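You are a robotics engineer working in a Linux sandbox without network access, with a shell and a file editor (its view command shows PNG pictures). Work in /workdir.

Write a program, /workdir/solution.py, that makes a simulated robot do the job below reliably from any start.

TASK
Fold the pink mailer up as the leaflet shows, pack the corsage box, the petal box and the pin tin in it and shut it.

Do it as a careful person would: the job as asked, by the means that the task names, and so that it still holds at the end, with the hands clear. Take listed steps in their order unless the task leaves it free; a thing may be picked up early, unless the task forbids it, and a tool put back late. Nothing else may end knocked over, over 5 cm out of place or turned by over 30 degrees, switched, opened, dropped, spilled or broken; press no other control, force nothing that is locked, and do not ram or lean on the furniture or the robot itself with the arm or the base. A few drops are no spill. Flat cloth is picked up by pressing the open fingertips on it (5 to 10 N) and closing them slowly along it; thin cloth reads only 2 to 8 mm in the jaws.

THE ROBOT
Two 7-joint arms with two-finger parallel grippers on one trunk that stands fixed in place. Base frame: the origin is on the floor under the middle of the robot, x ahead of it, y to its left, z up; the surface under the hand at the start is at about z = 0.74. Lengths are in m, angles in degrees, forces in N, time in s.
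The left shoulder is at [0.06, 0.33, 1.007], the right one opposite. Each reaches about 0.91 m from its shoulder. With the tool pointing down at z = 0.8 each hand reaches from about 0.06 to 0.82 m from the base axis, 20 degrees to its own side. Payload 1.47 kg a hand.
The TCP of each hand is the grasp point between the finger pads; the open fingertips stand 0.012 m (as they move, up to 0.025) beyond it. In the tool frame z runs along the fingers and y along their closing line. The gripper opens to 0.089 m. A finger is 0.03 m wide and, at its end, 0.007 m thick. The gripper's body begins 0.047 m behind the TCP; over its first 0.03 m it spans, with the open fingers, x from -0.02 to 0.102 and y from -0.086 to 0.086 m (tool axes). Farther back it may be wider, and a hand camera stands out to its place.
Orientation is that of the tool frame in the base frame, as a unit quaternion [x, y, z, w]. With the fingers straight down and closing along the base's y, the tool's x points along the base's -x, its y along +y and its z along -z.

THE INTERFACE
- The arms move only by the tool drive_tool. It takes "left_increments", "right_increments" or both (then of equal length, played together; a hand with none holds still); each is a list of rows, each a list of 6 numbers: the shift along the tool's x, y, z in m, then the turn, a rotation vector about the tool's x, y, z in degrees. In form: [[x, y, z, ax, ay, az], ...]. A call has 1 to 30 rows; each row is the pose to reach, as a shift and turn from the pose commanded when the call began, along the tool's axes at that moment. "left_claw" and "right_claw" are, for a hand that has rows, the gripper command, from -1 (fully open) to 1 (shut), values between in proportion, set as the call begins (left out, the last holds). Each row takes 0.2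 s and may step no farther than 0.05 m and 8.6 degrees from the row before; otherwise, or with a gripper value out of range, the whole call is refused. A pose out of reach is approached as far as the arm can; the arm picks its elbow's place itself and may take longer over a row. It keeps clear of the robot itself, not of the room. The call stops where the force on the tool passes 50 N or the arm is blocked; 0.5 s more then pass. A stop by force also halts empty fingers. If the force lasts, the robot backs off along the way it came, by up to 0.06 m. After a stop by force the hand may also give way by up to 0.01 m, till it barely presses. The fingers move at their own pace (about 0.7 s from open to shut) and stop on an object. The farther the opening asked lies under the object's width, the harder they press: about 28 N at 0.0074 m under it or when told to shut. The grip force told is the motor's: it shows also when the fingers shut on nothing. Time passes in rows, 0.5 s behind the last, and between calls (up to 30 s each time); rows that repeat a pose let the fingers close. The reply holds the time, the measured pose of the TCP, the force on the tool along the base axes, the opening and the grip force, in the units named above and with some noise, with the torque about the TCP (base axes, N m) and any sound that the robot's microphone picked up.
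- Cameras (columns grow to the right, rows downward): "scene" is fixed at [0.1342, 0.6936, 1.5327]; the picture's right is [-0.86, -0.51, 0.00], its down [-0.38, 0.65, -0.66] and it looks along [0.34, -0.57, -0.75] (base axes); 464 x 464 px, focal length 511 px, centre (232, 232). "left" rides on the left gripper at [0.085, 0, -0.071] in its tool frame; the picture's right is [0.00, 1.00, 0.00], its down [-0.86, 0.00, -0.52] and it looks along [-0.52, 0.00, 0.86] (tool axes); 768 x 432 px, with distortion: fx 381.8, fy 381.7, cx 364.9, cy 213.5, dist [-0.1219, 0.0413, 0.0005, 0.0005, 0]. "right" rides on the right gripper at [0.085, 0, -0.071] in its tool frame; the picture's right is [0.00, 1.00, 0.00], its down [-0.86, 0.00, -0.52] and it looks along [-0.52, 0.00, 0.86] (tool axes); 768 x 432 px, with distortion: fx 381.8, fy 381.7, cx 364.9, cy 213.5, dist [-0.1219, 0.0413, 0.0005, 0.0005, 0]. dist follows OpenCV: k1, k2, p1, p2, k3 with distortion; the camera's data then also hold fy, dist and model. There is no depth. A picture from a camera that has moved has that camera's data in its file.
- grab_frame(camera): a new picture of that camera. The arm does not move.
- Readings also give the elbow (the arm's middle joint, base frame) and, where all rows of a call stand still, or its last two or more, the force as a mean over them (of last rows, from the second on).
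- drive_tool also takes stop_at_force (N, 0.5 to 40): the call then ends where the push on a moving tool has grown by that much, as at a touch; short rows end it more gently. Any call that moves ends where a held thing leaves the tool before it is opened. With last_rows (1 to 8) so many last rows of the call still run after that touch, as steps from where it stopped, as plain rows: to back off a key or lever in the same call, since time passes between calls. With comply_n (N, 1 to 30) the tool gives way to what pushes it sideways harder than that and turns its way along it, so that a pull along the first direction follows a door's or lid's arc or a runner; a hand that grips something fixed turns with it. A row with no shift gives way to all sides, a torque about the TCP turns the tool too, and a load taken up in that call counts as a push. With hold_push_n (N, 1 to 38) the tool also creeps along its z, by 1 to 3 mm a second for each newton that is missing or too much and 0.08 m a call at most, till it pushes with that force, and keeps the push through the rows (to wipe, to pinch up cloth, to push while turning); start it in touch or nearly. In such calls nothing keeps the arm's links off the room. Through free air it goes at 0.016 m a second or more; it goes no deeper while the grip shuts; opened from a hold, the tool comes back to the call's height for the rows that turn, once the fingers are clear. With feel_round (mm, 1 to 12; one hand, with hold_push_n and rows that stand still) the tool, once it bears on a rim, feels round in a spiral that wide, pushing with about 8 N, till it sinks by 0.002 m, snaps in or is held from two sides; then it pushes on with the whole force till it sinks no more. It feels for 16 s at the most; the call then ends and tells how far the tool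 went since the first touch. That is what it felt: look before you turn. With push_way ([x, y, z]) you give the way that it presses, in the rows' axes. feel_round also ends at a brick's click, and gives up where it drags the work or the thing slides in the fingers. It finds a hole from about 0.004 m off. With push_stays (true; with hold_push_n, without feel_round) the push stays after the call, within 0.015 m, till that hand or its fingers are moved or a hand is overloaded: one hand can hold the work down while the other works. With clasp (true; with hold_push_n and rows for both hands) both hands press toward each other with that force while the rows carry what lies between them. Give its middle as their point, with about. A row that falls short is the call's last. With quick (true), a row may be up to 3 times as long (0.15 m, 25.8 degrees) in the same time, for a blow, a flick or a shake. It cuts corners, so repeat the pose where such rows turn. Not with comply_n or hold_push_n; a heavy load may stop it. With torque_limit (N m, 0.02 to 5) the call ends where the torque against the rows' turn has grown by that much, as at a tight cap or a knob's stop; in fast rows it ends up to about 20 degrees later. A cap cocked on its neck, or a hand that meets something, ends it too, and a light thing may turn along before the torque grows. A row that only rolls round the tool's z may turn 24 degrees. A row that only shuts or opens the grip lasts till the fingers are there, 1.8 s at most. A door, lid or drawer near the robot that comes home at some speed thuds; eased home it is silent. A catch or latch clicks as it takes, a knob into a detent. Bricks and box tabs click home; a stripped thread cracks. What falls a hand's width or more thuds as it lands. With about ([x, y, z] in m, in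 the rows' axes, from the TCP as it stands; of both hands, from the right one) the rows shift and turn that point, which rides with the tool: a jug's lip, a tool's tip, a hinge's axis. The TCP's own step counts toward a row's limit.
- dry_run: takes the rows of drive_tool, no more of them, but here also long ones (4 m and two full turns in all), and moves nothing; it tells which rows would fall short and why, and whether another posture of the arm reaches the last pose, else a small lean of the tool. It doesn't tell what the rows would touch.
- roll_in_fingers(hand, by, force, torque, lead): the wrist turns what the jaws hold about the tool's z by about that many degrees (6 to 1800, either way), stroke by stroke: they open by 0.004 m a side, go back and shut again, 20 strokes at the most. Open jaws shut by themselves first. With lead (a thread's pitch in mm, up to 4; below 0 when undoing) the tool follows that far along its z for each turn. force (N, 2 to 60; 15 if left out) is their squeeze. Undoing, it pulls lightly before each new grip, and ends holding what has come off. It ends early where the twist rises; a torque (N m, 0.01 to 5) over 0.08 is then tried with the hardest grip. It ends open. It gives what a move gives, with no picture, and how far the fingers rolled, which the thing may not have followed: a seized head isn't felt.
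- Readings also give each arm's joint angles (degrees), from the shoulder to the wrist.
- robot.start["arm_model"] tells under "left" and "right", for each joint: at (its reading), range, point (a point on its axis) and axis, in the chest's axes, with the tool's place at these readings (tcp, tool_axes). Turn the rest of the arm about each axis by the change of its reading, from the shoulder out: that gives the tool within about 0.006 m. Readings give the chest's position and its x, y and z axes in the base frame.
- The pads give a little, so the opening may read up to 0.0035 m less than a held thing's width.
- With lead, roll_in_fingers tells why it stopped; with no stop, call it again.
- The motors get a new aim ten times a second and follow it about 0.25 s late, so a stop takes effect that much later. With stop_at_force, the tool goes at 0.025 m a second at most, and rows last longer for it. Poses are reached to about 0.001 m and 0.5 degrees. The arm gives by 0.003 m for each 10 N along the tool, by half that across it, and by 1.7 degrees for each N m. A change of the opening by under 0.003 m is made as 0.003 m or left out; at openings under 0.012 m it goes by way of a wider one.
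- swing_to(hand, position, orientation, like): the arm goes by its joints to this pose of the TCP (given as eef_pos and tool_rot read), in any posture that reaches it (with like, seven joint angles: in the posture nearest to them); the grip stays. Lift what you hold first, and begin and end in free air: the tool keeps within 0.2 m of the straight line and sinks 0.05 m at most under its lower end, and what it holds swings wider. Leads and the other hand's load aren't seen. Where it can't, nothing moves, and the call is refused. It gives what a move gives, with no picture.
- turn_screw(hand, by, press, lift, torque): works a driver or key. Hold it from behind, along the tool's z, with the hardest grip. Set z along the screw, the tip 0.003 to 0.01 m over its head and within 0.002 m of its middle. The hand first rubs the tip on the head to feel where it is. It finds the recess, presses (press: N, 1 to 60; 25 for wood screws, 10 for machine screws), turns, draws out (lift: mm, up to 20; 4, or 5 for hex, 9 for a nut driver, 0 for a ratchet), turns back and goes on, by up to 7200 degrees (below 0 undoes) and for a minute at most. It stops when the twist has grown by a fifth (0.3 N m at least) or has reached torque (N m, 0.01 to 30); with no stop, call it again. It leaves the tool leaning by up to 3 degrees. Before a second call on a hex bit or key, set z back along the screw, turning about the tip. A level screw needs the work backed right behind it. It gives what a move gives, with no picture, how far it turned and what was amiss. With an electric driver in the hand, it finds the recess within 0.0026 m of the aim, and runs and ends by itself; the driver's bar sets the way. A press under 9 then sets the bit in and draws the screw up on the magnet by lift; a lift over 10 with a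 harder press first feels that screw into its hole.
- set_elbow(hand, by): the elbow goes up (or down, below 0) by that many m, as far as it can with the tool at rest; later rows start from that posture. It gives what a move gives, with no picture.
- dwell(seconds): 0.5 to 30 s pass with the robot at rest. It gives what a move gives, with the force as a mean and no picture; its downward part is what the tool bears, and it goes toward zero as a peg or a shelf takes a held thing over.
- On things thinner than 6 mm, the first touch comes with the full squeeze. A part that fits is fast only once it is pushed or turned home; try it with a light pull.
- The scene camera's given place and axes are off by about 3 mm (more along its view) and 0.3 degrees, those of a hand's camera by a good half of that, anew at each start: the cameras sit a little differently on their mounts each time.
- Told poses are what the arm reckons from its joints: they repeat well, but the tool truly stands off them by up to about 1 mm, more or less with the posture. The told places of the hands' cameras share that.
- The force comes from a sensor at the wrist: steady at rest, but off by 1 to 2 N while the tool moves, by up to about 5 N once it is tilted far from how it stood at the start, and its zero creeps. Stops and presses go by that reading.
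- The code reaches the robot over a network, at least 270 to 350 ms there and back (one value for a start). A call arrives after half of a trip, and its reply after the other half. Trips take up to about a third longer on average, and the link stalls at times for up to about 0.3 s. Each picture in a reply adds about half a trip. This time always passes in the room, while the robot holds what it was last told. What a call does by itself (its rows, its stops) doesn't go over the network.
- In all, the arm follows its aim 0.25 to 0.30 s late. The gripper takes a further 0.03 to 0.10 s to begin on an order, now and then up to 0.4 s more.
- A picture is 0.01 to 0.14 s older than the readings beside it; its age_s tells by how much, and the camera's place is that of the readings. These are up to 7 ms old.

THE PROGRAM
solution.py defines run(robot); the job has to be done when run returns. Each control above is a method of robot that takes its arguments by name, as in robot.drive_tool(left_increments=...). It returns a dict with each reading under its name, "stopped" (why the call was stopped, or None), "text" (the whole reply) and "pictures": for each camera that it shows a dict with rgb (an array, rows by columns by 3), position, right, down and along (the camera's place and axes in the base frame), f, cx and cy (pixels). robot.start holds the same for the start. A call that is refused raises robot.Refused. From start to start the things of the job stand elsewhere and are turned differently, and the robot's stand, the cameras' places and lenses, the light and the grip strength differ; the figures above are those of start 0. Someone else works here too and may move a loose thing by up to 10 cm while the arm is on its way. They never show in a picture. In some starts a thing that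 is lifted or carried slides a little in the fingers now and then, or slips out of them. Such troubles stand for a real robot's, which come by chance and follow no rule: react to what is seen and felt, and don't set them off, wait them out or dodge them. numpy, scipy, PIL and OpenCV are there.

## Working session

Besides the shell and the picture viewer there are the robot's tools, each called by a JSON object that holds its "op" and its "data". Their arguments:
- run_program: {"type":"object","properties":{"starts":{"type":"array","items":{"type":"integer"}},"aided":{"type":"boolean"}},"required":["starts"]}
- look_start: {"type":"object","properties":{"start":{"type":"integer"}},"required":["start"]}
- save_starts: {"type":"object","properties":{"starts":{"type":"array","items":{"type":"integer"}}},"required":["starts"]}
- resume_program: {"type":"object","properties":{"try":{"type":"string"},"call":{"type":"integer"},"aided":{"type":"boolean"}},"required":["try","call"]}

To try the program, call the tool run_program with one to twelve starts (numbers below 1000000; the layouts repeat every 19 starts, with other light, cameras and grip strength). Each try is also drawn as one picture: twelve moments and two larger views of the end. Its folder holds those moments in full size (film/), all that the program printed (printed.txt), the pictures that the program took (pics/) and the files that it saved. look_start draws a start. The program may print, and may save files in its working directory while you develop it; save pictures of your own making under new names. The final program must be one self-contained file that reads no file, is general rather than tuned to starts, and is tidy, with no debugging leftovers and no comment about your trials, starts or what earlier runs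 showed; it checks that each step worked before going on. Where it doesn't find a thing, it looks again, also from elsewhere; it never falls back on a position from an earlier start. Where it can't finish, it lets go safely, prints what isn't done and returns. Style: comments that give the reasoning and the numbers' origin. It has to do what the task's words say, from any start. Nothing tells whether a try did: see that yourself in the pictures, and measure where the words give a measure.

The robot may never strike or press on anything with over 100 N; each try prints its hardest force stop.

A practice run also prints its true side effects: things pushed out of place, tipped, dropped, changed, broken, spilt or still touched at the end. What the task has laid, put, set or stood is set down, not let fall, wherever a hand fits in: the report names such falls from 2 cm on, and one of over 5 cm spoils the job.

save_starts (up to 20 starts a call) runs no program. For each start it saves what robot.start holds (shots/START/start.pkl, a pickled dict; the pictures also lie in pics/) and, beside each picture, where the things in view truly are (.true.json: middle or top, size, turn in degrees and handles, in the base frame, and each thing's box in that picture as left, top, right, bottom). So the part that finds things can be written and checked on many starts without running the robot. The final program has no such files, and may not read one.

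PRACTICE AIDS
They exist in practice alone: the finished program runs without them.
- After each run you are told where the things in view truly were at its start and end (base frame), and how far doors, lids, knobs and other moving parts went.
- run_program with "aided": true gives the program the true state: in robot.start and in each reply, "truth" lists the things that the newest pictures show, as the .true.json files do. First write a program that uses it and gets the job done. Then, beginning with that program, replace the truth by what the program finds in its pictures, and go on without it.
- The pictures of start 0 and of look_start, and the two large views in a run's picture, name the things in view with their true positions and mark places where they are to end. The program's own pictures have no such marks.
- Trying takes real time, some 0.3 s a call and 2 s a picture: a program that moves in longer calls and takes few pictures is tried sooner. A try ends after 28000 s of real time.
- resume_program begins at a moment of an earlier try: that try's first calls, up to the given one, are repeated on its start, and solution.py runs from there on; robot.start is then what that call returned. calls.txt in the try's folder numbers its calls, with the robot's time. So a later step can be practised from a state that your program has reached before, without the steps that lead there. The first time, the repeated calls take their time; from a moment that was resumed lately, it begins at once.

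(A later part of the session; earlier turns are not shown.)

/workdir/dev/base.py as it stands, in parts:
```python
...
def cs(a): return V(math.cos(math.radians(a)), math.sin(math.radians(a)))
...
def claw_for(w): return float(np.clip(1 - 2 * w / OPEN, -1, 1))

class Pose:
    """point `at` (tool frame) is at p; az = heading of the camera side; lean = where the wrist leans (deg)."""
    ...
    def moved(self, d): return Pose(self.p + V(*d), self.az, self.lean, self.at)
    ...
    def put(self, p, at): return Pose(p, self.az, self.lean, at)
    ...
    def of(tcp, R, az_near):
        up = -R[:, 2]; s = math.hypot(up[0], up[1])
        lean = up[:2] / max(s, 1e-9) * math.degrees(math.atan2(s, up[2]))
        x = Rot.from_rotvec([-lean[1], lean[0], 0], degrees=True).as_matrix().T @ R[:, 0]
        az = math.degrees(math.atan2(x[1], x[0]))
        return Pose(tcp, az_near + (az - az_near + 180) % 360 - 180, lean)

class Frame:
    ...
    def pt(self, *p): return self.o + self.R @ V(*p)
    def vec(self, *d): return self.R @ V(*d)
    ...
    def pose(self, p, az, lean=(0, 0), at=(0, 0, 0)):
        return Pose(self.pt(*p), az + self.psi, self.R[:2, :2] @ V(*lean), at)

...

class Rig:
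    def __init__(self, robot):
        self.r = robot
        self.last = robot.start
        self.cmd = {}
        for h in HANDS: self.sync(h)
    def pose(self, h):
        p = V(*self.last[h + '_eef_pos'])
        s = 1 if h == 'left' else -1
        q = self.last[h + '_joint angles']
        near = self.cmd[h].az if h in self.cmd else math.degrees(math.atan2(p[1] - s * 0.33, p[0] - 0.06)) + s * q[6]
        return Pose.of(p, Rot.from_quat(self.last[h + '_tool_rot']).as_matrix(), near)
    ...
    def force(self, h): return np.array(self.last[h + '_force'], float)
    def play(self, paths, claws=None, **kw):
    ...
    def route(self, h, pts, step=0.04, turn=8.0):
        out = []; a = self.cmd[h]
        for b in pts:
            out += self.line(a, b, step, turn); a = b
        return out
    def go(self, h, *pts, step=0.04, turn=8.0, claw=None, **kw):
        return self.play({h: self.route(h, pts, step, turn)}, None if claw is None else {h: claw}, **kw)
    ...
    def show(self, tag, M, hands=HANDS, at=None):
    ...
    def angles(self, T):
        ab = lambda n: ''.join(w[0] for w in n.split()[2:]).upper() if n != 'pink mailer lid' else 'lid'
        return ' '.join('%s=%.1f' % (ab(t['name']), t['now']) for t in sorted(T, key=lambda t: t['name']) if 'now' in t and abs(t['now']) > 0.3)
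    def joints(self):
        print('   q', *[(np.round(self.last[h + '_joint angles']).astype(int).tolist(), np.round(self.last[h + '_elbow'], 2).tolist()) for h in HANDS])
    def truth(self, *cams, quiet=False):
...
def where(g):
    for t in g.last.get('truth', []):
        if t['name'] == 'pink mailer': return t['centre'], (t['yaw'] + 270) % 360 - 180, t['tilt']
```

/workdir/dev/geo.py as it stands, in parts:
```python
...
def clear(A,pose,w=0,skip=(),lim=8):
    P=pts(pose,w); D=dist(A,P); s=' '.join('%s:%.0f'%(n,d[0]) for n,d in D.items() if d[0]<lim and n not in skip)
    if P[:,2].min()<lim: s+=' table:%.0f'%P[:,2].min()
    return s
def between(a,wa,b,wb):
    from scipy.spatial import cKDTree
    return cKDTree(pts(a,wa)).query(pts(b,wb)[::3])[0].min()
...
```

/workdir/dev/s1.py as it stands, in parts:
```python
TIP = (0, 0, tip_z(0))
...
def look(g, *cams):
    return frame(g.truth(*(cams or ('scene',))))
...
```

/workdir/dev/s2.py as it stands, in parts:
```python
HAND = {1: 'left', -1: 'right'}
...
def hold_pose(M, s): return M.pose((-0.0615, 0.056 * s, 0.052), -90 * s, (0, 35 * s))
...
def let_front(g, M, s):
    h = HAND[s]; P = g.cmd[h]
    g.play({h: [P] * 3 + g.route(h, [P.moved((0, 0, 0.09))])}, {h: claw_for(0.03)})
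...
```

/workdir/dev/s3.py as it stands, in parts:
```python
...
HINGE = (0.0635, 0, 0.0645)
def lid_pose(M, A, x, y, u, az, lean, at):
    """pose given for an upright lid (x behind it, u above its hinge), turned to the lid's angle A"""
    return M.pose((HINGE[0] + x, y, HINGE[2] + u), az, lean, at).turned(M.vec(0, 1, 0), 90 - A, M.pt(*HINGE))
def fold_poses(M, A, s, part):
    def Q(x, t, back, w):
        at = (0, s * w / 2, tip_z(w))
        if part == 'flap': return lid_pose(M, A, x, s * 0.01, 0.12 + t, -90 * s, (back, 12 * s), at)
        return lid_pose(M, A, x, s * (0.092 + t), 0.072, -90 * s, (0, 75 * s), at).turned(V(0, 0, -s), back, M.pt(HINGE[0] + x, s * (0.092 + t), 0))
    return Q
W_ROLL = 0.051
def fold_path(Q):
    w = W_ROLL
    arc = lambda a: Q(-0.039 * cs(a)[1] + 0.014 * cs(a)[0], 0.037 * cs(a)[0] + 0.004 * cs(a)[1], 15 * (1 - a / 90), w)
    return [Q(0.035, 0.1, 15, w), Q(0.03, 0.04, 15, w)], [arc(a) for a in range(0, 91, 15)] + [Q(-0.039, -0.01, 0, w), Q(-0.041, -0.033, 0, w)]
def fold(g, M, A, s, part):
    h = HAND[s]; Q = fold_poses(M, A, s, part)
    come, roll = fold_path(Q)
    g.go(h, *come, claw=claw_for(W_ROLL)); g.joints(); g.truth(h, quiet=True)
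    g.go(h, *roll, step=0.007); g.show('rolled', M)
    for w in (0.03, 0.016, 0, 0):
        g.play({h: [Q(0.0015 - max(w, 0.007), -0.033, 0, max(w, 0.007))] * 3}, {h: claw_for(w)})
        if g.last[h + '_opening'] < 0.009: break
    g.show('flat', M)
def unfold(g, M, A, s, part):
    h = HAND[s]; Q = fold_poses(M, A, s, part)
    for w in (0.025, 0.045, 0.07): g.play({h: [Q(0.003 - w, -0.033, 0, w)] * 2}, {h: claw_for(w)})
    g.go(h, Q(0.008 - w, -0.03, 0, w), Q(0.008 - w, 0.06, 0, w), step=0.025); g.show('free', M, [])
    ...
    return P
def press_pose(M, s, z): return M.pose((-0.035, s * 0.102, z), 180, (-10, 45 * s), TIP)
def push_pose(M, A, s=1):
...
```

{"op": "resume_program", "data": {"try": "032_start0", "call": 166, "aided": true}}

```text
start 0: the program ran to its end; ended at 554 s after 92 calls; force stops 0; side effects: none; picture: runs/033_start0/film.png
truly, at the start (base frame, m): pink mailer middle [0.419, 0.2, 0.741], turned -79.0 degrees; corsage box middle [0.517, -0.177, 0.756], turned -90.0 degrees; pink mailer inside top [0.423, 0.201, 0.743], turned -79.0 degrees; petal box middle [0.432, -0.177, 0.755], turned -90.0 degrees; pin tin middle [0.347, -0.177, 0.754], turned -90.0 degrees; order board middle [0.432, -0.177, 0.743], turned -90.0 degrees; pink mailer front wall middle [0.328, 0.183, 0.741], turned to 0.0 degrees (shut 90.0, open 0.0); pink mailer back wall middle [0.511, 0.217, 0.741], turned to -0.0 degrees (shut 90.0, open 0.0); pink mailer left outer wall middle [0.394, 0.333, 0.741], turned to 0.0 degrees (shut 90.0, open 0.0); pink mailer left front ear middle [0.306, 0.309, 0.741], turned to -0.0 degrees (shut 90.0, open 0.0); pink mailer right outer wall middle [0.444, 0.067, 0.741], turned to 0.0 degrees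 (shut 90.0, open 0.0); pink mailer left back ear middle [0.486, 0.342, 0.741], turned to 0.0 degrees (shut 90.0, open 0.0); pink mailer left wall top middle [0.388, 0.367, 0.741], turned to 0.0 degrees (shut 90.0, open 0.0); pink mailer right front ear middle [0.352, 0.058, 0.741], turned to -0.0 degrees (shut 90.0, open 0.0); pink mailer right back ear middle [0.533, 0.092, 0.741], turned to 0.0 degrees (shut 90.0, open 0.0); pink mailer right wall top middle [0.45, 0.033, 0.741], turned to 0.0 degrees (shut 90.0, open 0.0)
truly, at the end (base frame, m): pink mailer middle [0.376, 0.223, 0.741], turned -80.0 degrees; corsage box middle [0.388, 0.163, 0.753], turned 8.0 degrees; petal box middle [0.367, 0.28, 0.752], turned 8.0 degrees; pink mailer tuck flap middle [0.41, 0.229, 0.94], turned to 53.2 degrees (shut 90.0, open 0.0); pink mailer lid middle [0.434, 0.233, 0.864], turned to 0.1 degrees (shut 90.0, open 0.0); pink mailer right wall top middle [0.393, 0.124, 0.805], turned to 84.3 degrees (shut 90.0, open 0.0); pink mailer right front ear middle [0.36, 0.119, 0.772], turned to 89.5 degrees (shut 90.0, open 0.0); pink mailer right inner wall middle [0.393, 0.128, 0.774], turned to 95.1 degrees (shut 90.0, open 0.0); pink mailer right outer wall middle [0.394, 0.121, 0.773], turned to 89.6 degrees (shut 90.0, open 0.0); pink mailer right lid wing middle [0.448, 0.119, 0.865], turned to 15.8 degrees (shut 90.0, open 0.0); pink mailer front wall middle [0.315, 0.212, 0.773], turned to 90.1 degrees (shut 90.0, open 0.0); pink mailer left lid wing middle [0.41, 0.346, 0.865], turned to 8.4 degrees (shut 90.0, open 0.0); pink mailer back wall middle [0.436, 0.234, 0.773], turned to 91.2 degrees (shut 90.0, open 0.0); pink mailer left wall top middle [0.359, 0.322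, 0.804], turned to 93.4 degrees (shut 90.0, open 0.0); pink mailer left inner wall middle [0.359, 0.318, 0.773], turned to 86.0 degrees (shut 90.0, open 0.0); pink mailer left outer wall middle [0.358, 0.325, 0.773], turned to 89.6 degrees (shut 90.0, open 0.0)
truly, parts that move: pink mailer front wall turns from 90 (shut) to 0 (open) degrees: 0 at the start, 0 to 90.4 on the way, 90.1 at the end; pink mailer back wall turns from 90 (shut) to 0 (open) degrees: -0 at the start, -0 to 91.2 on the way, 91.2 at the end; pink mailer left outer wall turns from 90 (shut) to 0 (open) degrees: 0 at the start, 0 to 89.6 on the way, 89.6 at the end; pink mailer left front ear turns from 90 (shut) to 0 (open) degrees: -0 at the start, -0 to 89.5 on the way, 89.5 at the end; pink mailer right outer wall turns from 90 (shut) to 0 (open) degrees: 0 at the start, 0 to 90.4 on the way, 89.6 at the end; pink mailer left back ear turns from 90 (shut) to 0 (open) degrees: 0 at the start, 0 to 89.5 on the way, 89.5 at the end; pink mailer left wall top turns from 90 (shut) to 0 (open) degrees: 0 at the start, 0 to 93.6 on the way, 93.4 at the end; pink mailer right front ear turns from 90 (shut) to 0 (open) degrees: -0 at the start, -0 to 90 on the way, 89.5 at the end
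56, 22, -21, 129, 2], [0.33, 0.42, 1.09]) ([-20, 48, 51, 127, -65, -8, -103], [0.3, -0.37, 1.18])
A112       t=525.2 | l p=[ 40.9   9.4 154.4] e=[-1.  -0.6 -0.6] F=[-1.2  0.4  0.5] w=0.0 | r p=[ -34.8 -101.8   59.9] e=[ 0.2  0.2 -0.1] F=[-0.1  0.6  0.3] w=0.0 | BW=90.4 FW=90.1 LIW=85.9 LLW=8.5 LWT=93.4 lid=-1.6 RIW=95.1 RLW=15.9 ROW=89.6 RWT=84.3 TF=52.9
A128       t=527.3 | l p=[ 15.5   9.5 144.4] e=[-1.2 -0.5 -0.4] F=[-0.7  0.6  0.5] w=0.0 | r p=[ -34.8 -101.8   59.9] e=[ 0.2  0.2 -0.1] F=[-0.1  0.7  0.3] w=0.0 | BW=90.4 FW=90.1 LIW=85.9 LLW=8.5 LWT=93.4 lid=-1.6 RIW=95.1 RLW=15.9 ROW=89.6 RWT=84.3 TF=52.9
A144       t=529.5 | l p=[ -5.2   9.4 127.5] e=[-0.6 -0.6  0.2] F=[-0.3  0.3  0.9] w=0.0 | r p=[ -34.8 -101.9   59.9] e=[ 0.2  0.1 -0.1] F=[-0.3  0.7  0.2] w=0.0 | BW=90.4 FW=90.1 LIW=85.9 LLW=8.5 LWT=93.4 lid=-0.5 RIW=95.1 RLW=15.9 ROW=89.6 RWT=84.3 TF=52.9
   q ([-77, 32, 86, 129, -8, 52, 17], [0.15, 0.47, 1.25]) ([113, 42, -47, 122, 53, -4, -153], [0.01, -0.11, 1.2])
   T ([0.399, 0.224, 0.741], -81.0, 0) BW=90 FW=90 LLW=8 LWT=93 lid=-2 RFE=90 RIW=95 RLW=16 ROW=90 RWT=84 TF=53
A160       t=539.2 | l p=[-21.3   9.7 103.8] e=[-1.  -0.3  0.4] F=[ 0.5 -0.   1.8] w=0.0 | r p=[-48.8 -10.4  83. ] e=[ 1.2 -0.4  1. ] F=[-0.3  0.5  0.3] w=0.0 | BW=90.4 FW=90.1 LLW=8.5 LWT=93.4 lid=3.6 RFE=89.5 RIW=95.1 RLW=15.9 ROW=89.6 RWT=84.3 TF=53.1
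A170       t=543.9 | l p=[-25.4  10.6  88.3] e=[0.8 0.6 2.6] F=[ 1.  -0.   6.6] w=0.0 | BW=91.0 FW=90.1 LLW=8.4 LWT=93.4 lid=12.4 RFE=89.5 RIW=95.1 RLW=15.9 ROW=89.6 RWT=84.3 TF=57.3
A176       t=545.6 | l p=[-28.8   9.7  75. ] e=[-0.8 -0.3 -0.2] F=[ 0.1 -0.1  1.1] w=0.0 | BW=91.2 FW=90.1 LLW=8.4 LWT=93.4 lid=12.5 RFE=89.5 RIW=95.1 RLW=15.8 ROW=89.6 RWT=84.3 TF=53.3
A180       t=547.0 | l p=[-29.3   9.6  69.8] e=[-0.8 -0.4 -0. ] F=[0.3 0.3 0.8] w=0.0 | BW=91.2 FW=90.1 LLW=8.4 LWT=93.4 lid=12.0 RFE=89.5 RIW=95.1 RLW=15.8 ROW=89.6 RWT=84.3 TF=53.2
A183       t=548.3 | l p=[-29.2   9.7  65.9] e=[-0.5 -0.3  0.2] F=[0.4 0.4 1.3] w=0.0 | BW=91.2 FW=90.1 LLW=8.4 LWT=93.4 lid=12.3 RFE=89.5 RIW=95.1 RLW=15.8 ROW=89.6 RWT=84.3 TF=53.2
A186       t=549.9 | l p=[-29.7   9.3  61.8] e=[-1.  -0.7  0.1] F=[0.1 0.4 1.2] w=0.0 | BW=91.2 FW=90.1 LLW=8.4 LWT=93.4 lid=12.1 RFE=89.5 RIW=95.1 RLW=15.8 ROW=89.6 RWT=84.3 TF=53.2
up         t=551.8 | BW=91.2 FW=90.1 LLW=8.4 LWT=93.4 RFE=89.5 RIW=95.1 RLW=15.8 ROW=89.6 RWT=84.3 TF=53.2
   T ([0.376, 0.223, 0.741], -80.0, 0) BW=91 FW=90 LIW=86 LLW=8 LOW=90 LWT=93 RFE=90 RIW=95 RLW=16 ROW=90 RWT=84 TF=53
```

```bash
cd /workdir; sed -E 's/ (FW|LIW|LWT|RIW|RWT|ROW|LOW|RFE|LFE|RBE|LBE)=[-0-9.]+//g' runs/033_start0/printed.txt | head -48 | cut -c1-230
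```

```text
grip       t=360.3 | r p=[  17.9 -374.1   14.2] e=[-1.1 -0.2 -0.8] F=[0.  0.3 0.4] w=49.2 | LLW=7.7 RLW=0.6
set        t=369.3 | r p=[  2.  -37.5  11.8] e=[0. 0. 0.] F=[-0.2  0.4  0.8] w=49.2 | BW=89.2 lid=-3.8 RLW=0.6
corsage box [(array([  2., -59.,  13.]), 1.0, 0), (array([ -66., -371.,   15.]), -90.0, 0), (array([-151., -368.,   14.]), -90.0, 0)] ([0.485, 0.196, 0.741], 2.0, 0)
grip       t=386.9 | r p=[ -67.7 -370.8   13.8] e=[-1.7  0.1  0.8] F=[-0.1  0.5  0.3] w=43.9 | LLW=7.7
stopped: stopped in row 1 (right hand): the held thing left the tool; the commanded pose is now the measured one
set        t=394.6 | r p=[ 2.6 39.6 22. ] e=[0. 0. 0.] F=[-0.3  0.5  1.1] w=34.5 | BW=89.3 LLW=7.7 lid=-3.8
petal box [(array([  2., -59.,  13.]), 1.0, 0), (array([ 2., 54., 12.]), 2.0, 0), (array([-151., -368.,   14.]), -90.0, 0)] ([0.485, 0.196, 0.741], 2.0, 0)
grip       t=411.8 | r p=[-150.6 -368.3   11.6] e=[ 0.3 -0.3 -0.4] F=[0.  0.4 0.4] w=44.9 | LLW=7.7 lid=-3.8
set        t=420.4 | r p=[-7.8  1.6  8.6] e=[0. 0. 0.] F=[-0.3  0.5  0.9] w=44.9 | BW=89.3
pin tin [(array([  5., -58.,  13.]), 1.0, 0), (array([ 5., 55., 12.]), 2.0, 0), (array([-6.,  3., 11.]), -89.0, 0)] ([0.487, 0.197, 0.741], 2.0, 0)
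   q ([-108, 88, 96, 110, -36, 90, -83], [0.02, 0.62, 1.02]) ([-54, 52, 83, 129, -18, 28, -60], [0.24, -0.49, 1.18])
   T ([0.487, 0.197, 0.741], -88.0, 0) LLW=8 lid=-6 RLW=1
   q ([-108, 88, 96, 110, -36, 90, -83], [0.02, 0.62, 1.02]) ([-48, 89, 78, 113, -14, 27, -80], [0.3, -0.51, 1.0])
lid held   t=436.3 | r p=[ 66.2 -73.8  98.6] e=[0.2 0.2 0.1] F=[-0.2  0.8  0.6] w=3.2 | BW=89.4 LLW=7.7 lid=-5.6 RLW=0.8
   >> left hand out of reach, approached as far as the arm can: row 6 (row 6: the arm is stretched; short by 0.009 m and 1.0 degrees)
   q ([-8, 62, 71, 22, -41, 124, -64], [0.33, 0.32, 1.13]) ([-32, 92, 76, 106, -15, 19, -80], [0.33, -0.44, 0.98])
rolled     t=447.8 | l p=[ 30.6   9.4 159.7] e=[-1.3 -0.6  4.4] F=[-1.8 -1.2  7. ] w=55.7 | r p=[ 66.4 -73.6  98.2] e=[ 0.3  0.4 -0.2] F=[0.4 1.9 0.2] w=3.7 | BW=90.1 LLW=7.7 lid=-4.9 RLW=4.2 TF=78.7
stopped: stopped in row 3 (left hand): the held thing left the tool; the commanded pose is now the measured one
flat       t=454.1 | l p=[ 67.5   9.7 154.6] e=[ 0.4 -0.3  3. ] F=[-2.7  0.8  7.4] w=34.7 | r p=[ 68.6 -74.7  98.5] e=[ 2.5 -0.7  0.1] F=[1.8 0.8 2.4] w=3.2 | BW=89.8 LLW=7.7 lid=-5.1 TF=91.0
free       t=461.6 | BW=90.5 LLW=7.7 lid=-7.1 RLW=1.1 TF=53.3
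   q ([-60, 97, 90, 66, -22, 97, -88], [0.25, 0.55, 0.97]) ([-32, 92, 76, 106, -14, 18, -79], [0.33, -0.44, 0.98])
rolled     t=472.2 | l p=[ 32.5  70.4 142.4] e=[ 2.3 11.4  2. ] F=[-5.4 22.1  6.4] w=53.1 | r p=[ 75.9 -86.9  98.6] e=[  9.8 -12.9   0.2] F=[  2.  -18.4   3.6] w=6.4 | BW=90.1 LLW=7.9 lid=-7.1 RLW=22.0 TF=53.1
flat       t=476.8 | l p=[ 70.7  75.2 138.2] e=[ 5.1 16.2  1.5] F=[-3.9 26.5  6.1] w=0.0 | r p=[ 81.1 -91.7  98.4] e=[ 15.  -17.7   0. ] F=[  3.6 -23.7   3.5] w=4.4 | BW=90.2 LLW=22.7 lid=-7.3 RLW=10.6 TF=53.1
   q ([-85, 98, 85, 112, -25, 62, -78], [0.14, 0.61, 0.96]) ([-24, 92, 81, 73, -10, 58, -85], [0.35, -0.4, 0.99])
rolled     t=487.4 | l p=[ 66.7  57.9 135.5] e=[ 1.1 -1.1 -1.2] F=[-1.4  0.6  1.8] w=0.0 | r p=[ 32.7 -60.2 140.6] e=[ 2.4 -1.2  0.2] F=[0.4 0.3 0.2] w=50.8 | BW=90.3 LLW=8.5 RLW=18.3 TF=53.0
flat       t=492.1 | l p=[ 66.7  57.9 135.5] e=[ 1.1 -1.1 -1.2] F=[-1.4  0.5  2.1] w=0.0 | r p=[ 67.2 -59.5 136.4] e=[ 1.6 -0.5 -0.2] F=[-0.1  0.5  0.3] w=0.0 | BW=90.3 LLW=8.5 lid=-1.5 RLW=17.1 TF=53.0
free       t=498.2 | BW=90.3 LLW=8.5 lid=-1.5 RLW=17.1 TF=52.9
press      t=507.8 | r p=[ -34.6 -102.2   59.9] e=[ 0.4 -0.2 -0.1] F=[-0.1  0.5  0.4] w=0.0 | BW=90.3 LLW=8.5 lid=-2.4 RLW=15.9 TF=52.9
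free       t=514.6 | BW=90.4 LLW=8.5 lid=-1.6 RLW=15.9 TF=52.9
   >> left hand out of reach, approached as far as the arm can: row 15 (row 15: the arm is stretched; short by 0.007 m and 7.0 degrees)
   q ([-26, 69, 56, 22, -21, 129, 2], [0.33, 0.42, 1.09]) ([-20, 48, 51, 127, -65, -8, -103], [0.3, -0.37, 1.18])
A112       t=525.2 | l p=[ 40.9   9.4 154.4] e=[-1.  -0.6 -0.6] F=[-1.2  0.4  0.5] w=0.0 | r p=[ -34.8 -101.8   59.9] e=[ 0.2  0.2 -0.1] F=[-0.1  0.6  0.3] w=0.0 | BW=90.4 LLW=8.5 lid=-1.6 RLW=15.9 TF=52.9
A128       t=527.3 | l p=[ 15.5   9.5 144.4] e=[-1.2 -0.5 -0.4] F=[-0.7  0.6  0.5] w=0.0 | r p=[ -34.8 -101.8   59.9] e=[ 0.2  0.2 -0.1] F=[-0.1  0.7  0.3] w=0.0 | BW=90.4 LLW=8.5 lid=-1.6 RLW=15.9 TF=52.9
A144       t=529.5 | l p=[ -5.2   9.4 127.5] e=[-0.6 -0.6  0.2] F=[-0.3  0.3  0.9] w=0.0 | r p=[ -34.8 -101.9   59.9] e=[ 0.2  0.1 -0.1] F=[-0.3  0.7  0.2] w=0.0 | BW=90.4 LLW=8.5 lid=-0.5 RLW=15.9 TF=52.9
   q ([-77, 32, 86, 129, -8, 52, 17], [0.15, 0.47, 1.25]) ([113, 42, -47, 122, 53, -4, -153], [0.01, -0.11, 1.2])
   T ([0.399, 0.224, 0.741], -81.0, 0) BW=90 LLW=8 lid=-2 RLW=16 TF=53
A160       t=539.2 | l p=[-21.3   9.7 103.8] e=[-1.  -0.3  0.4] F=[ 0.5 -0.   1.8] w=0.0 | r p=[-48.8 -10.4  83. ] e=[ 1.2 -0.4  1. ] F=[-0.3  0.5  0.3] w=0.0 | BW=90.4 LLW=8.5 lid=3.6 RLW=15.9 TF=53.1
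A170       t=543.9 | l p=[-25.4  10.6  88.3] e=[0.8 0.6 2.6] F=[ 1.  -0.   6.6] w=0.0 | BW=91.0 LLW=8.4 lid=12.4 RLW=15.9 TF=57.3
A176       t=545.6 | l p=[-28.8   9.7  75. ] e=[-0.8 -0.3 -0.2] F=[ 0.1 -0.1  1.1] w=0.0 | BW=91.2 LLW=8.4 lid=12.5 RLW=15.8 TF=53.3
A180       t=547.0 | l p=[-29.3   9.6  69.8] e=[-0.8 -0.4 -0. ] F=[0.3 0.3 0.8] w=0.0 | BW=91.2 LLW=8.4 lid=12.0 RLW=15.8 TF=53.2
A183       t=548.3 | l p=[-29.2   9.7  65.9] e=[-0.5 -0.3  0.2] F=[0.4 0.4 1.3] w=0.0 | BW=91.2 LLW=8.4 lid=12.3 RLW=15.8 TF=53.2
A186       t=549.9 | l p=[-29.7   9.3  61.8] e=[-1.  -0.7  0.1] F=[0.1 0.4 1.2] w=0.0 | BW=91.2 LLW=8.4 lid=12.1 RLW=15.8 TF=53.2
up         t=551.8 | BW=91.2 LLW=8.4 RLW=15.8 TF=53.2
   T ([0.376, 0.223, 0.741], -80.0, 0) BW=91 LLW=8 RLW=16 TF=53
```

View /workdir/runs/033_start0/film.png

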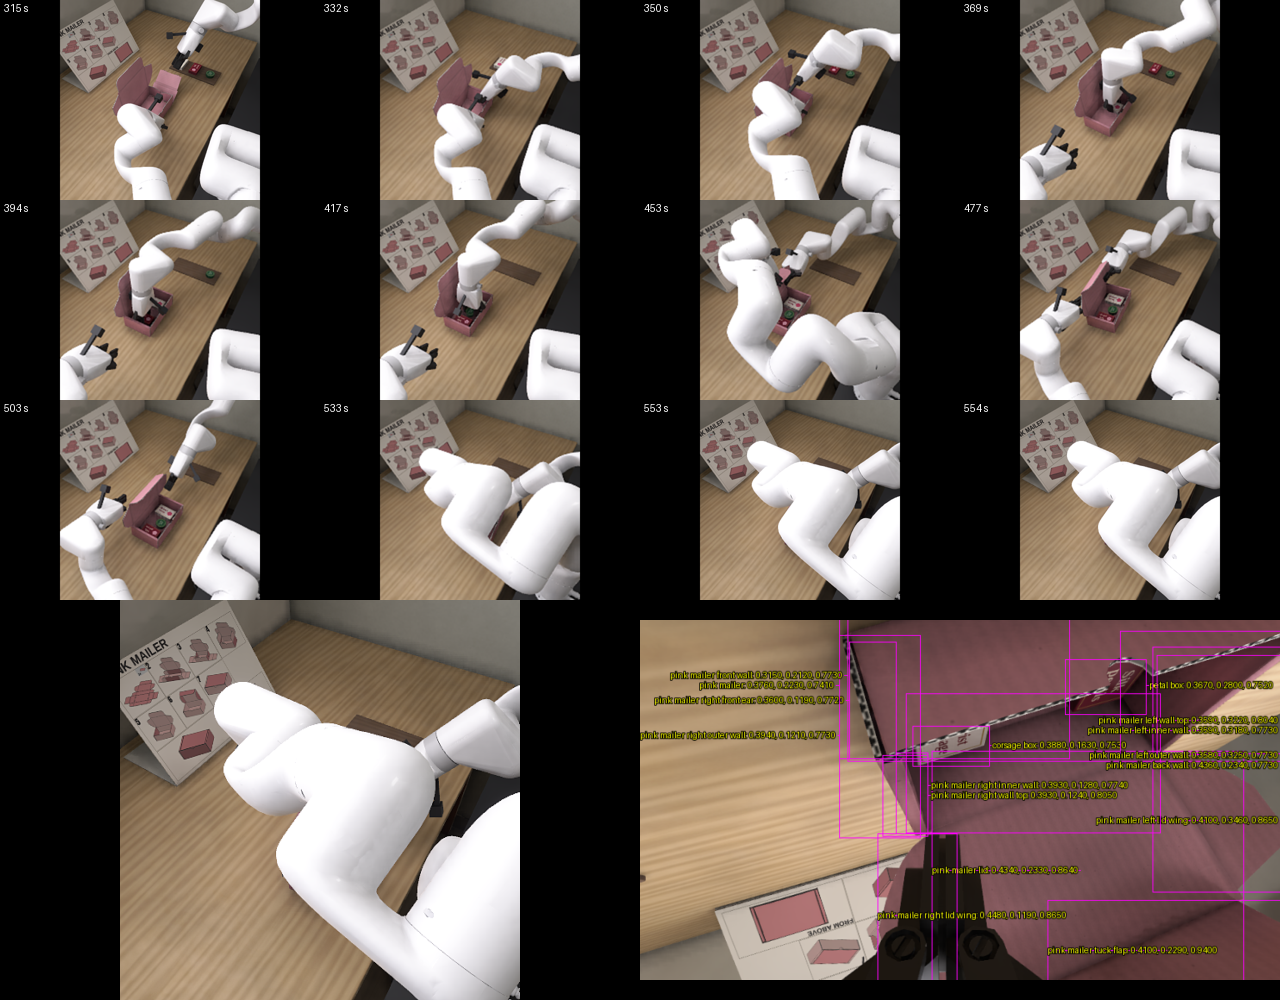

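```bash
cd /workdir; python3 - <<'E'
s=open('dev/s3.py').read()
s=s.replace("if part == 'flap': return lid_pose(M, A, x, s * 0.01, 0.12 + t, -90 * s, (back, 12 * s), at)","if part == 'flap': return lid_pose(M, A, x, s * 0.0, 0.12 + t, -90 * s, (0.3 * back, 20 * s), at)")
s=s.replace("0.072, -90 * s, (0, 75 * s), at)","0.072 if s > 0 else 0.06, -90 * s, (0, 75 * s), at)")
s=s.replace("return [Q(0.035, 0.1, 15, w), Q(0.03, 0.04, 15, w)]","return [Q(0.028, 0.08, 15, w), Q(0.028, 0.04, 15, w)]")
a=s.index("def press_pose"); 
s=s[:a]+'''def hold_flap(g, M, A, s, y):
    h = HAND[s]; P = lambda u: lid_pose(M, A, 0, y + s * (u - 0.125) * 0.36, u, -90 * s, (0, 20 * s), TIP)
    g.go(h, P(0.21), P(0.195), claw=claw_for(0.05)); g.joints(); g.truth(h, quiet=True)
    g.go(h, P(0.125), step=0.015)
    g.play({h: [P(0.125)]}, {h: 1}); g.show('flap held', M, [h])
    return P
FINGER = np.array([(x, y, 0) for x in (-0.015, 0.015) for y in (-0.006, 0.006)] + [(x, y, -0.012) for x in (-0.011, 0.011) for y in (-0.013, 0.013)])
def touching(P, p, n): return P.put(p + n * (0.0015 + (FINGER @ (P.R.T @ -n)).max()), TIP)
def press_pose(M, s, z): return M.pose((-0.035, s * 0.102, z), 0, (-10, 45 * s), TIP)
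def push_pose(M, A, s=1):
    P = M.pose((0, 0, 0), 0, (np.interp(A, (85, 150), (14, 0)), s * np.interp(A, (110, 170), (50, 25))), TIP)
    e, n = M.vec(cs(A)[0], 0, cs(A)[1]), M.vec(cs(A)[1], 0, -cs(A)[0])
    return touching(P, M.pt(*HINGE) + 0.092 * e + M.vec(0, s * np.interp(A, (110, 170), (0.035, 0.005)), 0), n)
def guide_pose(M, A, th):
    P = M.pose((0, 0, 0), 90, (-15, -55), TIP)
    dirn = lambda a: M.vec(cs(a)[0], 0, cs(a)[1])
    hinge = M.pt(*HINGE) + 0.12 * dirn(A) + M.vec(0, -0.05, 0)
    rho = min(0.04, (hinge[2] - M.o[2] - 0.086) / -dirn(A + th)[2])
    return touching(P, hinge + rho * dirn(A + th), dirn(A + th - 90))
def shut(g, M, A):
    g.go('left', push_pose(M, A).moved(M.vec(0.03, 0.13, 0.02)), push_pose(M, A).moved(M.vec(0.02, 0, 0)), claw=1); g.joints()
    for a0, a1 in ((A, 112), (112, 128), (128, 144)):
        g.go('left', *[push_pose(M, a) for a in np.linspace(a0, a1, 6)], step=0.01); g.show('A%d' % a1, M)
    G = guide_pose(M, 144, 55)
    g.go('right', g.cmd['right'].moved(M.vec(0, -0.02, 0.02)), G.moved(M.vec(-0.01, -0.08, 0)), G.moved(M.vec(-0.01, 0, 0)), step=0.03); g.joints(); g.truth('right', 'left')
    g.go('right', *[guide_pose(M, 144, t) for t in range(60, 111, 10)], step=0.005); g.show('guide', M); print(where(g))
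    S = np.linspace(144, 158, 8)
    g.play({'left': [push_pose(M, a) for a in S], 'right': [guide_pose(M, a, np.interp(a, (150, 158), (110, 106))) for a in S]}); g.show('A158', M)
    g.go('right', g.cmd['right'].moved(M.vec(-0.03, -0.01, 0.01)), g.cmd['right'].moved(M.vec(-0.04, -0.1, 0.05)), step=0.02)
    for a in (170, 176, 180, 183, 186):
        g.go('left', push_pose(M, a), step=0.003); g.show('A%d' % a, M, ['left'])
        if g.force('left')[2] > 22: break
    g.go('left', g.cmd['left'].moved((0, 0, 0.1)), step=0.02); g.show('up', M, []); g.truth('left', 'right', 'scene')
'''
s=s.replace("    for w in (0.03, 0.016, 0, 0):","    for w in (0.03, 0.016, 0, 0) if part == 'wing' else (0.035, 0.025):")
s=s.replace("    for w in (0.025, 0.045, 0.07):","    for w in (0.025, 0.045, 0.07)[part == 'flap':]:")
open('dev/s3.py','w').write(s)
b=open('dev/base.py').read()
b=b.replace("if 'now' in t and abs(t['now']) > 0.3)","if 'now' in t and abs(t['now']) > 0.3 and ab(t['name']) not in self.hide)").replace("class Rig:\n","class Rig:\n    hide = ()\n")
open('dev/base.py','w').write(b)
E
cat > dev/p_lid.py <<'E'
from geo import *
for f in ('s1','s2','s3'): exec(open(f+'.py').read())
M=Frame(0,0,0,0)
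B=dict(FW=90,BW=88,lid=-4,LFE=90,LBE=90,RBE=90,RFE=90,LOW=90,ROW=90,LWT=90,RWT=90,LIW=90,RIW=90)
H=lid_pose(M,84,0,-0.04,0.125,-90,(0,20),TIP); print('hold',clear(B,H,50,[],12))
R=fold_poses(M,84,-1,'wing')(-0.005,-0.033,0,0.007)
for s,part,n,o,wo in ((-1,'wing','RLW',H,3),(1,'flap','TF',R,7)):
    come,roll=fold_path(fold_poses(M,84,s,part)); print(n,[int(between(P,51,o,wo)) for P in come+roll],set(clear(B,P,51,[n,'lid'],10) for P in roll))
for th in (130,140,146,150): B.update(TF=th,RLW=178); print(th,clear(B,R,7,['lid','RLW'],20))
B.update(TF=80,RLW=100,LLW=100)
for A,th in ((84,80),(100,80),(115,80),(130,80),(144,55),(144,80),(144,110),(150,110),(158,106),(180,90)):
    B['lid']=A-88; B['TF']=th; P=push_pose(M,A); G=guide_pose(M,max(144,min(A,158)),th)
    print(A,clear(B,P,0,[],12),'| press',clear(B,press_pose(M,-1,0.07),0,['RWT','ROW','RIW','RFE'],12),'%.0f'%between(P,0,press_pose(M,-1,0.07),0),'| guide',clear(B,G,0,[],12),'%.0f'%between(P,0,G,0))
E
cd dev; python3 p_lid.py; grep -n "" ../runs/033_start0/calls.txt | awk '$2>424 && $2<434'
```

```text
hold TF:2
RLW [126, 93, 88, 88, 86, 82, 76, 71, 67, 60, 52] {''}
TF [105, 100, 96, 96, 94, 89, 83, 76, 68, 57, 44] {''}
130 TF:16
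140 TF:10
146 TF:5
150 TF:2
84 lid:-0 TF:5 | press FW:11 178 | guide  165
100 lid:-0 TF:10 | press FW:11 165 | guide  144
115 lid:-0 | press FW:11 152 | guide TF:9 121
130 lid:-0 | press FW:11 136 | guide TF:-1 96
144 lid:-0 | press FW:11 123 | guide TF:0 79
144 lid:-0 | press FW:11 123 | guide TF:0 75
144 lid:-0 | press FW:11 TF:10 123 | guide lid:4 TF:0 RLW:10 68
150 lid:-0 | press FW:11 TF:7 RLW:11 117 | guide FW:9 lid:2 TF:0 RLW:7 64
158 lid:-0 | press FW:11 TF:7 RLW:9 110 | guide FW:9 lid:5 TF:0 RLW:12 55
180 lid:0 TF:11 | press FW:11 lid:6 TF:12 RLW:7 92 | guide  51
194:194 424.5 s drive_tool
195:195 424.9 s grab_frame
196:196 427.5 s drive_tool
197:197 427.9 s grab_frame
198:198 428.5 s grab_frame
199:199 429.1 s grab_frame
200:200 431.6 s drive_tool
201:201 432.0 s grab_frame
```

```bash
cd /workdir; cat > dev/e9.py <<'E'
def run(robot):
    g = Rig(robot); g.hide = 'FW LIW LWT RIW RWT ROW LOW RFE LFE RBE LBE'.split()
    g.cmd['right'] = Pose.of(g.cmd['right'].tcp, g.cmd['right'].R, 90)
    g.cmd['left'] = Pose.of(g.cmd['left'].tcp, g.cmd['left'].R, -90)
    M = Frame(0.487, 0.197, 2); A = 84
    P = hold_pose(M, -1).moved((0, 0, 0.008))
    g.go('right', P.moved((0, 0, 0.08)), P.moved((0, 0, 0.04)), P, claw=claw_for(0.025)); g.play({'right': [P]}, {'right': 1})
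    g.go('right', P.moved((-0.045, 0, 0)), step=0.01); let_front(g, M, -1)
    g.go('right', M.pose((-0.02, -0.22, 0.17), 90, (0, -45)))
    M = look(g, 'right', 'left', 'scene')
    g.go('left', M.pose((0.03, 0.15, 0.28), -90, (0, 25)))
    P = hold_flap(g, M, A, 1, -0.04)
    fold(g, M, A, -1, 'wing')
    g.play({'left': [P(0.125)] * 3 + g.route('left', [P(0.2)])}, {'left': claw_for(W_ROLL)})
    fold(g, M, A, 1, 'flap'); unfold(g, M, A, 1, 'flap')
    g.go('left', M.pose((0.08, 0.18, 0.24), -90, (5, 50)))
    fold(g, M, A, 1, 'wing')
    unfold(g, M, A, -1, 'wing')
    g.go('right', press_pose(M, -1, 0.09).moved(M.vec(0, -0.08, 0.04)), press_pose(M, -1, 0.085), claw=1)
    g.go('right', press_pose(M, -1, 0.06), step=0.002, stop_at_force=6); g.show('press', M, ['right'])
    unfold(g, M, A, 1, 'wing')
    shut(g, M, A)
E
cat dev/base.py dev/s1.py dev/s2.py dev/s3.py dev/e9.py > solution.py
```

```text
(no output)
```

{"op": "resume_program", "data": {"try": "033_start0", "call": 196, "aided": true}}

```text
start 0: the program ran to its end; ended at 556 s after 64 calls; force stops 0; side effects: none; picture: runs/034_start0/film.png
truly, at the start (base frame, m): pink mailer middle [0.419, 0.2, 0.741], turned -79.0 degrees; corsage box middle [0.517, -0.177, 0.756], turned -90.0 degrees; pink mailer inside top [0.423, 0.201, 0.743], turned -79.0 degrees; petal box middle [0.432, -0.177, 0.755], turned -90.0 degrees; pin tin middle [0.347, -0.177, 0.754], turned -90.0 degrees; order board middle [0.432, -0.177, 0.743], turned -90.0 degrees; pink mailer front wall middle [0.328, 0.183, 0.741], turned to 0.0 degrees (shut 90.0, open 0.0); pink mailer back wall middle [0.511, 0.217, 0.741], turned to -0.0 degrees (shut 90.0, open 0.0); pink mailer left outer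 wall middle [0.394, 0.333, 0.741], turned to 0.0 degrees (shut 90.0, open 0.0); pink mailer left front ear middle [0.306, 0.309, 0.741], turned to -0.0 degrees (shut 90.0, open 0.0); pink mailer right outer wall middle [0.444, 0.067, 0.741], turned to 0.0 degrees (shut 90.0, open 0.0); pink mailer left back ear middle [0.486, 0.342, 0.741], turned to 0.0 degrees (shut 90.0, open 0.0); pink mailer left wall top middle [0.388, 0.367, 0.741], turned to 0.0 degrees (shut 90.0, open 0.0); pink mailer right front ear middle [0.352, 0.058, 0.741], turned to -0.0 degrees (shut 90.0, open 0.0); pink mailer right back ear middle [0.533, 0.092, 0.741], turned to 0.0 degrees (shut 90.0, open 0.0); pink mailer right wall top middle [0.45, 0.033, 0.741], turned to 0.0 degrees (shut 90.0, open 0.0)
truly, at the end (base frame, m): pink mailer middle [0.339, 0.178, 0.741], turned -65.0 degrees; corsage box middle [0.37, 0.124, 0.753], turned 26.0 degrees; pink mailer inside top [0.343, 0.179, 0.743], turned -65.0 degrees; petal box middle [0.316, 0.237, 0.752], turned 25.0 degrees; pin tin middle [0.332, 0.175, 0.751], turned -63.0 degrees; pink mailer tuck flap middle [0.36, 0.187, 0.939], turned to 49.7 degrees (shut 90.0, open 0.0); pink mailer lid middle [0.387, 0.2, 0.864], turned to 5.6 degrees (shut 90.0, open 0.0); pink mailer right lid wing middle [0.404, 0.112, 0.862], turned to 103.2 degrees (shut 90.0, open 0.0); pink mailer right wall top middle [0.382, 0.087, 0.805], turned to 84.3 degrees (shut 90.0, open 0.0); pink mailer left lid wing middle [0.33, 0.269, 0.862], turned to 102.9 degrees (shut 90.0, open 0.0); pink mailer right front ear middle [0.352, 0.073, 0.772], turned to 89.5 degrees (shut 90.0, open 0.0); pink mailer right outer wall middle [0.384, 0.084, 0.773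], turned to 89.6 degrees (shut 90.0, open 0.0); pink mailer right inner wall middle [0.381, 0.091, 0.774], turned to 95.0 degrees (shut 90.0, open 0.0); pink mailer back wall middle [0.394, 0.204, 0.773], turned to 91.2 degrees (shut 90.0, open 0.0); pink mailer left wall top middle [0.296, 0.268, 0.804], turned to 93.3 degrees (shut 90.0, open 0.0); pink mailer front wall middle [0.284, 0.151, 0.773], turned to 90.0 degrees (shut 90.0, open 0.0)
truly, parts that move: pink mailer front wall turns from 90 (shut) to 0 (open) degrees: 0 at the start, 0 to 90.3 on the way, 90 at the end; pink mailer back wall turns from 90 (shut) to 0 (open) degrees: -0 at the start, -0 to 91.2 on the way, 91.2 at the end; pink mailer left outer wall turns from 90 (shut) to 0 (open) degrees: 0 at the start, 0 to 89.6 on the way, 89.6 at the end; pink mailer left front ear turns from 90 (shut) to 0 (open) degrees: -0 at the start, -0 to 89.5 on the way, 89.5 at the end; pink mailer right outer wall turns from 90 (shut) to 0 (open) degrees: 0 at the start, 0 to 89.7 on the way, 89.6 at the end; pink mailer left back ear turns from 90 (shut) to 0 (open) degrees: 0 at the start, 0 to 89.5 on the way, 89.5 at the end; pink mailer left wall top turns from 90 (shut) to 0 (open) degrees: 0 at the start, 0 to 93.6 on the way, 93.3 at the end; pink mailer right front ear turns from 90 (shut) to 0 (open) degrees: -0 at the start, -0 to 89.5 on the way, 89.5 at the end
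    t=503.2 | BW=90.1 LLW=172.0 lid=-6.8 RLW=103.5 TF=50.0
press      t=510.1 | r p=[ -34.1 -102.6   69.8] e=[0. 0. 0.] F=[-0.3 -0.5  1.3] w=0.0 | BW=90.1 LLW=172.0 lid=-6.5 RLW=103.5 TF=50.0
free       t=517.1 | BW=90.1 LLW=103.3 lid=-4.7 RLW=103.4 TF=49.9
   q ([-70, 58, 76, 106, -6, 67, 8], [0.2, 0.55, 1.15]) ([-22, 44, 71, 140, 29, -15, -3], [0.28, -0.37, 1.21])
A112       t=524.0 | l p=[ 44.4  33.2 154.9] e=[-0.  -0.8 -1.2] F=[-0.5  0.7  2. ] w=0.0 | r p=[ -34.3 -102.2   70. ] e=[-0.2  0.4  0.2] F=[-0.3  0.3  1.2] w=0.0 | BW=90.5 LLW=103.2 lid=8.1 RLW=103.3 TF=49.9
A128       t=526.2 | l p=[ 18.7  25.8 145.1] e=[-0.1 -0.2 -1.3] F=[0.4 0.5 2.3] w=0.0 | r p=[ -34.2 -102.3   69.9] e=[-0.1  0.3  0.1] F=[0.  0.7 0.9] w=0.0 | BW=91.0 LLW=103.1 lid=12.0 RLW=103.3 TF=49.8
A144       t=528.4 | l p=[ -3.1  17.6 127.5] e=[ 0.2 -0.4 -1.5] F=[0.5 0.7 2.7] w=0.0 | r p=[ -34.2 -102.4   70. ] e=[-0.1  0.2  0.2] F=[0.5 0.3 1.3] w=0.0 | BW=91.2 LLW=103.0 lid=21.7 RLW=103.2 TF=49.7
   q ([-100, 43, 99, 145, -10, 42, 11], [0.08, 0.53, 1.23]) ([-16, 37, 68, 148, -4, -30, -55], [0.26, -0.34, 1.23])
   T ([0.381, 0.197, 0.741], -71.0, 0) BW=91 FW=90 LIW=86 LLW=103 LWT=93 lid=12 RIW=95 RLW=103 ROW=90 RWT=84 TF=50
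guide      t=538.9 | l p=[ -3.2  17.7 127.4] e=[ 0.1 -0.3 -1.6] F=[0.2 0.5 1.5] w=0.0 | r p=[-57.1 -49.2  99.3] e=[-0.8  0.8 -0.6] F=[-0.4  0.4  0. ] w=0.0 | BW=91.2 LLW=103.0 lid=11.5 RLW=103.1 TF=49.7
([0.38, 0.197, 0.741], 20.0, 0)
A158       t=541.4 | l p=[-18.1  10.9 106.9] e=[-0.  -0.1 -1.2] F=[0.7 0.3 1.8] w=0.0 | r p=[-63.2 -50.2  87.3] e=[-0.5 -0.2  0. ] F=[0.  0.4 0.2] w=0.0 | BW=91.2 LLW=102.9 lid=11.0 RLW=106.6 TF=49.7
A170       t=546.5 | l p=[-26.2   4.7  85.6] e=[-0.2 -0.3 -1.4] F=[1.  0.2 2.1] w=0.0 | BW=91.2 LLW=102.9 lid=10.5 RLW=103.3 TF=49.7
A176       t=548.3 | l p=[-28.6   5.1  74.6] e=[-0.6  0.1 -1.4] F=[0.4 0.2 1.2] w=0.0 | BW=91.2 LLW=102.9 lid=12.3 RLW=103.3 TF=49.7
A180       t=549.9 | l p=[-28.7   4.6  67.2] e=[-0.2 -0.4 -1.3] F=[0.4 0.7 1.3] w=0.0 | BW=91.2 LLW=102.9 lid=12.1 RLW=103.2 TF=49.7
A183       t=551.2 | l p=[-28.6   4.8  63.3] e=[ 0.  -0.2 -1.2] F=[0.6 0.2 1.6] w=0.0 | BW=91.2 LLW=102.9 lid=12.1 RLW=103.2 TF=49.7
A186       t=552.6 | l p=[-28.6   5.1  59.3] e=[ 0.   0.1 -1.1] F=[0.3 0.6 1.7] w=0.0 | BW=91.2 LLW=102.9 lid=12.3 RLW=103.2 TF=49.7
up         t=554.5 | BW=91.2 LLW=102.9 lid=5.6 RLW=103.2 TF=49.7
   T ([0.339, 0.178, 0.741], -65.0, 0) BW=91 FW=90 LIW=86 LLW=103 LWT=93 lid=6 RFE=90 RIW=95 RLW=103 ROW=90 RWT=84 TF=50
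```

```bash
cd /workdir; head -20 runs/034_start0/printed.txt | cut -c1-250; tail -64 runs/034_start0/calls.txt | tr '\n' ';' | sed 's/ s drive_tool//g; s/grab_frame/g/g'
```

```text
   T ([0.442, 0.198, 0.741], -88.0, 0) BW=89 LLW=8 LOW=90 LWT=93 lid=-11 RFE=90 RIW=95 RLW=1 ROW=90 RWT=84
   q ([-66, 51, 101, 105, -32, 79, -46], [0.2, 0.51, 1.2]) ([-57, 52, 85, 133, -20, 26, -58], [0.23, -0.5, 1.18])
flap held  t=449.3 | l p=[ 76.  -39.3 188.8] e=[-0.6  0.7 -0. ] F=[-0.6  0.5  0.7] w=2.8 | BW=89.3 LLW=7.7 lid=-5.5 RLW=0.6
   q ([-64, 54, 95, 114, -37, 69, -44], [0.21, 0.52, 1.18]) ([-32, 91, 80, 90, -12, 49, -85], [0.34, -0.44, 0.99])
rolled     t=458.0 | l p=[ 76.5 -39.  188.7] e=[-0.1  1.  -0.1] F=[-0.3  2.3  0.7] w=3.2 | r p=[ 30.3 -61.2 128.4] e=[ 1.3 -2.2 -0.1] F=[ 0.2 -1.5  0.2] w=51.5 | BW=89.6 LLW=7.7 lid=-7.1 RLW=134.4 TF=1.7
flat       t=463.5 | l p=[ 76.7 -39.4 188.9] e=[0.2 0.6 0.1] F=[1.4 1.2 0.5] w=2.8 | r p=[ 64.3 -59.2 124.6] e=[-0.  -0.2 -0.2] F=[-1.6  0.2  0.2] w=8.0 | BW=89.7 LLW=7.7 lid=-6.3 RLW=172.0 TF=0.9
   q ([-54, 56, 89, 93, -34, 83, -52], [0.24, 0.5, 1.17]) ([-33, 87, 76, 116, -13, 11, -76], [0.33, -0.45, 1.01])
rolled     t=473.4 | l p=[ 32.2  -1.9 159. ] e=[ 0.4 -1.9  3.7] F=[-0.2 -2.9  7.4] w=55.7 | r p=[ 64.  -58.3 124.5] e=[-0.3  0.7 -0.3] F=[-1.   3.1  0.3] w=8.0 | BW=89.8 LLW=7.7 lid=-5.6 RLW=172.0 TF=80.4
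flat       t=476.6 | l p=[ 47.4  -2.3 155.1] e=[-1.8 -2.3  1.6] F=[-2.4 -2.6  4.3] w=50.4 | r p=[ 65.8 -58.5 124.3] e=[ 1.5  0.5 -0.4] F=[0.7 4.2 0.1] w=8.0 | BW=89.8 LLW=7.7 lid=-5.0 RLW=172.0 TF=82.5
free       t=482.0 | BW=90.0 LLW=7.6 lid=-6.6 RLW=172.0 TF=50.1
   q ([-71, 97, 88, 83, -22, 92, -87], [0.2, 0.59, 0.97]) ([-33, 87, 76, 116, -13, 11, -76], [0.33, -0.45, 1.01])
rolled     t=491.8 | l p=[ 30.1  60.2 139.6] e=[-0.1  1.2 -0.8] F=[-1.6  2.7  2.1] w=52.0 | r p=[ 66.3 -60.4 124.3] e=[ 2.  -1.4 -0.5] F=[ 0.2 -1.7  0.1] w=7.6 | BW=90.0 LLW=131.4 lid=-6.8 RLW=172.0 TF=50.0
flat       t=497.0 | l p=[ 65.3  59.8 136.7] e=[-0.3  0.8  0. ] F=[-0.5  1.1  2. ] w=8.0 | r p=[ 65.1 -59.6 124.4] e=[ 0.8 -0.6 -0.4] F=[-0.5  0.1  0.4] w=7.6 | BW=90.1 LLW=172.0 lid=-6.7 RLW=172.0 TF=50.0
free       t=503.2 | BW=90.1 LLW=172.0 lid=-6.8 RLW=103.5 TF=50.0
press      t=510.1 | r p=[ -34.1 -102.6   69.8] e=[0. 0. 0.] F=[-0.3 -0.5  1.3] w=0.0 | BW=90.1 LLW=172.0 lid=-6.5 RLW=103.5 TF=50.0
free       t=517.1 | BW=90.1 LLW=103.3 lid=-4.7 RLW=103.4 TF=49.9
   q ([-70, 58, 76, 106, -6, 67, 8], [0.2, 0.55, 1.15]) ([-22, 44, 71, 140, 29, -15, -3], [0.28, -0.37, 1.21])
A112       t=524.0 | l p=[ 44.4  33.2 154.9] e=[-0.  -0.8 -1.2] F=[-0.5  0.7  2. ] w=0.0 | r p=[ -34.3 -102.2   70. ] e=[-0.2  0.4  0.2] F=[-0.3  0.3  1.2] w=0.0 | BW=90.5 LLW=103.2 lid=8.1 RLW=103.3 TF=49.9
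A128       t=526.2 | l p=[ 18.7  25.8 145.1] e=[-0.1 -0.2 -1.3] F=[0.4 0.5 2.3] w=0.0 | r p=[ -34.2 -102.3   69.9] e=[-0.1  0.3  0.1] F=[0.  0.7 0.9] w=0.0 | BW=91.0 LLW=103.1 lid=12.0 RLW=103.3 TF=49.8
A144       t=528.4 | l p=[ -3.1  17.6 127.5] e=[ 0.2 -0.4 -1.5] F=[0.5 0.7 2.7] w=0.0 | r p=[ -34.2 -102.4   70. ] e=[-0.1  0.2  0.2] F=[0.5 0.3 1.3] w=0.0 | BW=91.2 LLW=103.0 lid=21.7 RLW=103.2 TF=49.7
197 431.7;198 433.0;199 435.0;200 437.4;201 439.4;202 439.8 s g;203 440.4 s g;204 441.0 s g;205 443.1;206 445.3;207 445.6 s g;208 447.8;209 449.3;210 452.4;211 452.8 s g;212 458.0;213 460.4;214 461.9;215 463.5;216 466.0;217 467.5;218 467.9 s g;219 473.4;220 475.0;221 476.6;222 477.9;223 479.9;224 482.0;225 483.9;226 486.1;227 486.5 s g;228 491.8;229 493.3;230 495.4;231 497.0;232 498.4;233 499.7;234 501.2;235 503.2;236 507.0;237 510.1;238 511.6;239 513.0;240 514.3;241 517.1;242 521.5;243 524.0;244 526.2;245 528.4;246 533.3;247 533.7 s g;248 534.3 s g;249 538.9;250 541.4;251 543.7;252 546.5;253 548.3;254 549.9;255 551.2;256 552.6;257 554.5;258 554.9 s g;259 555.4 s g;260 555.9 s g;
```

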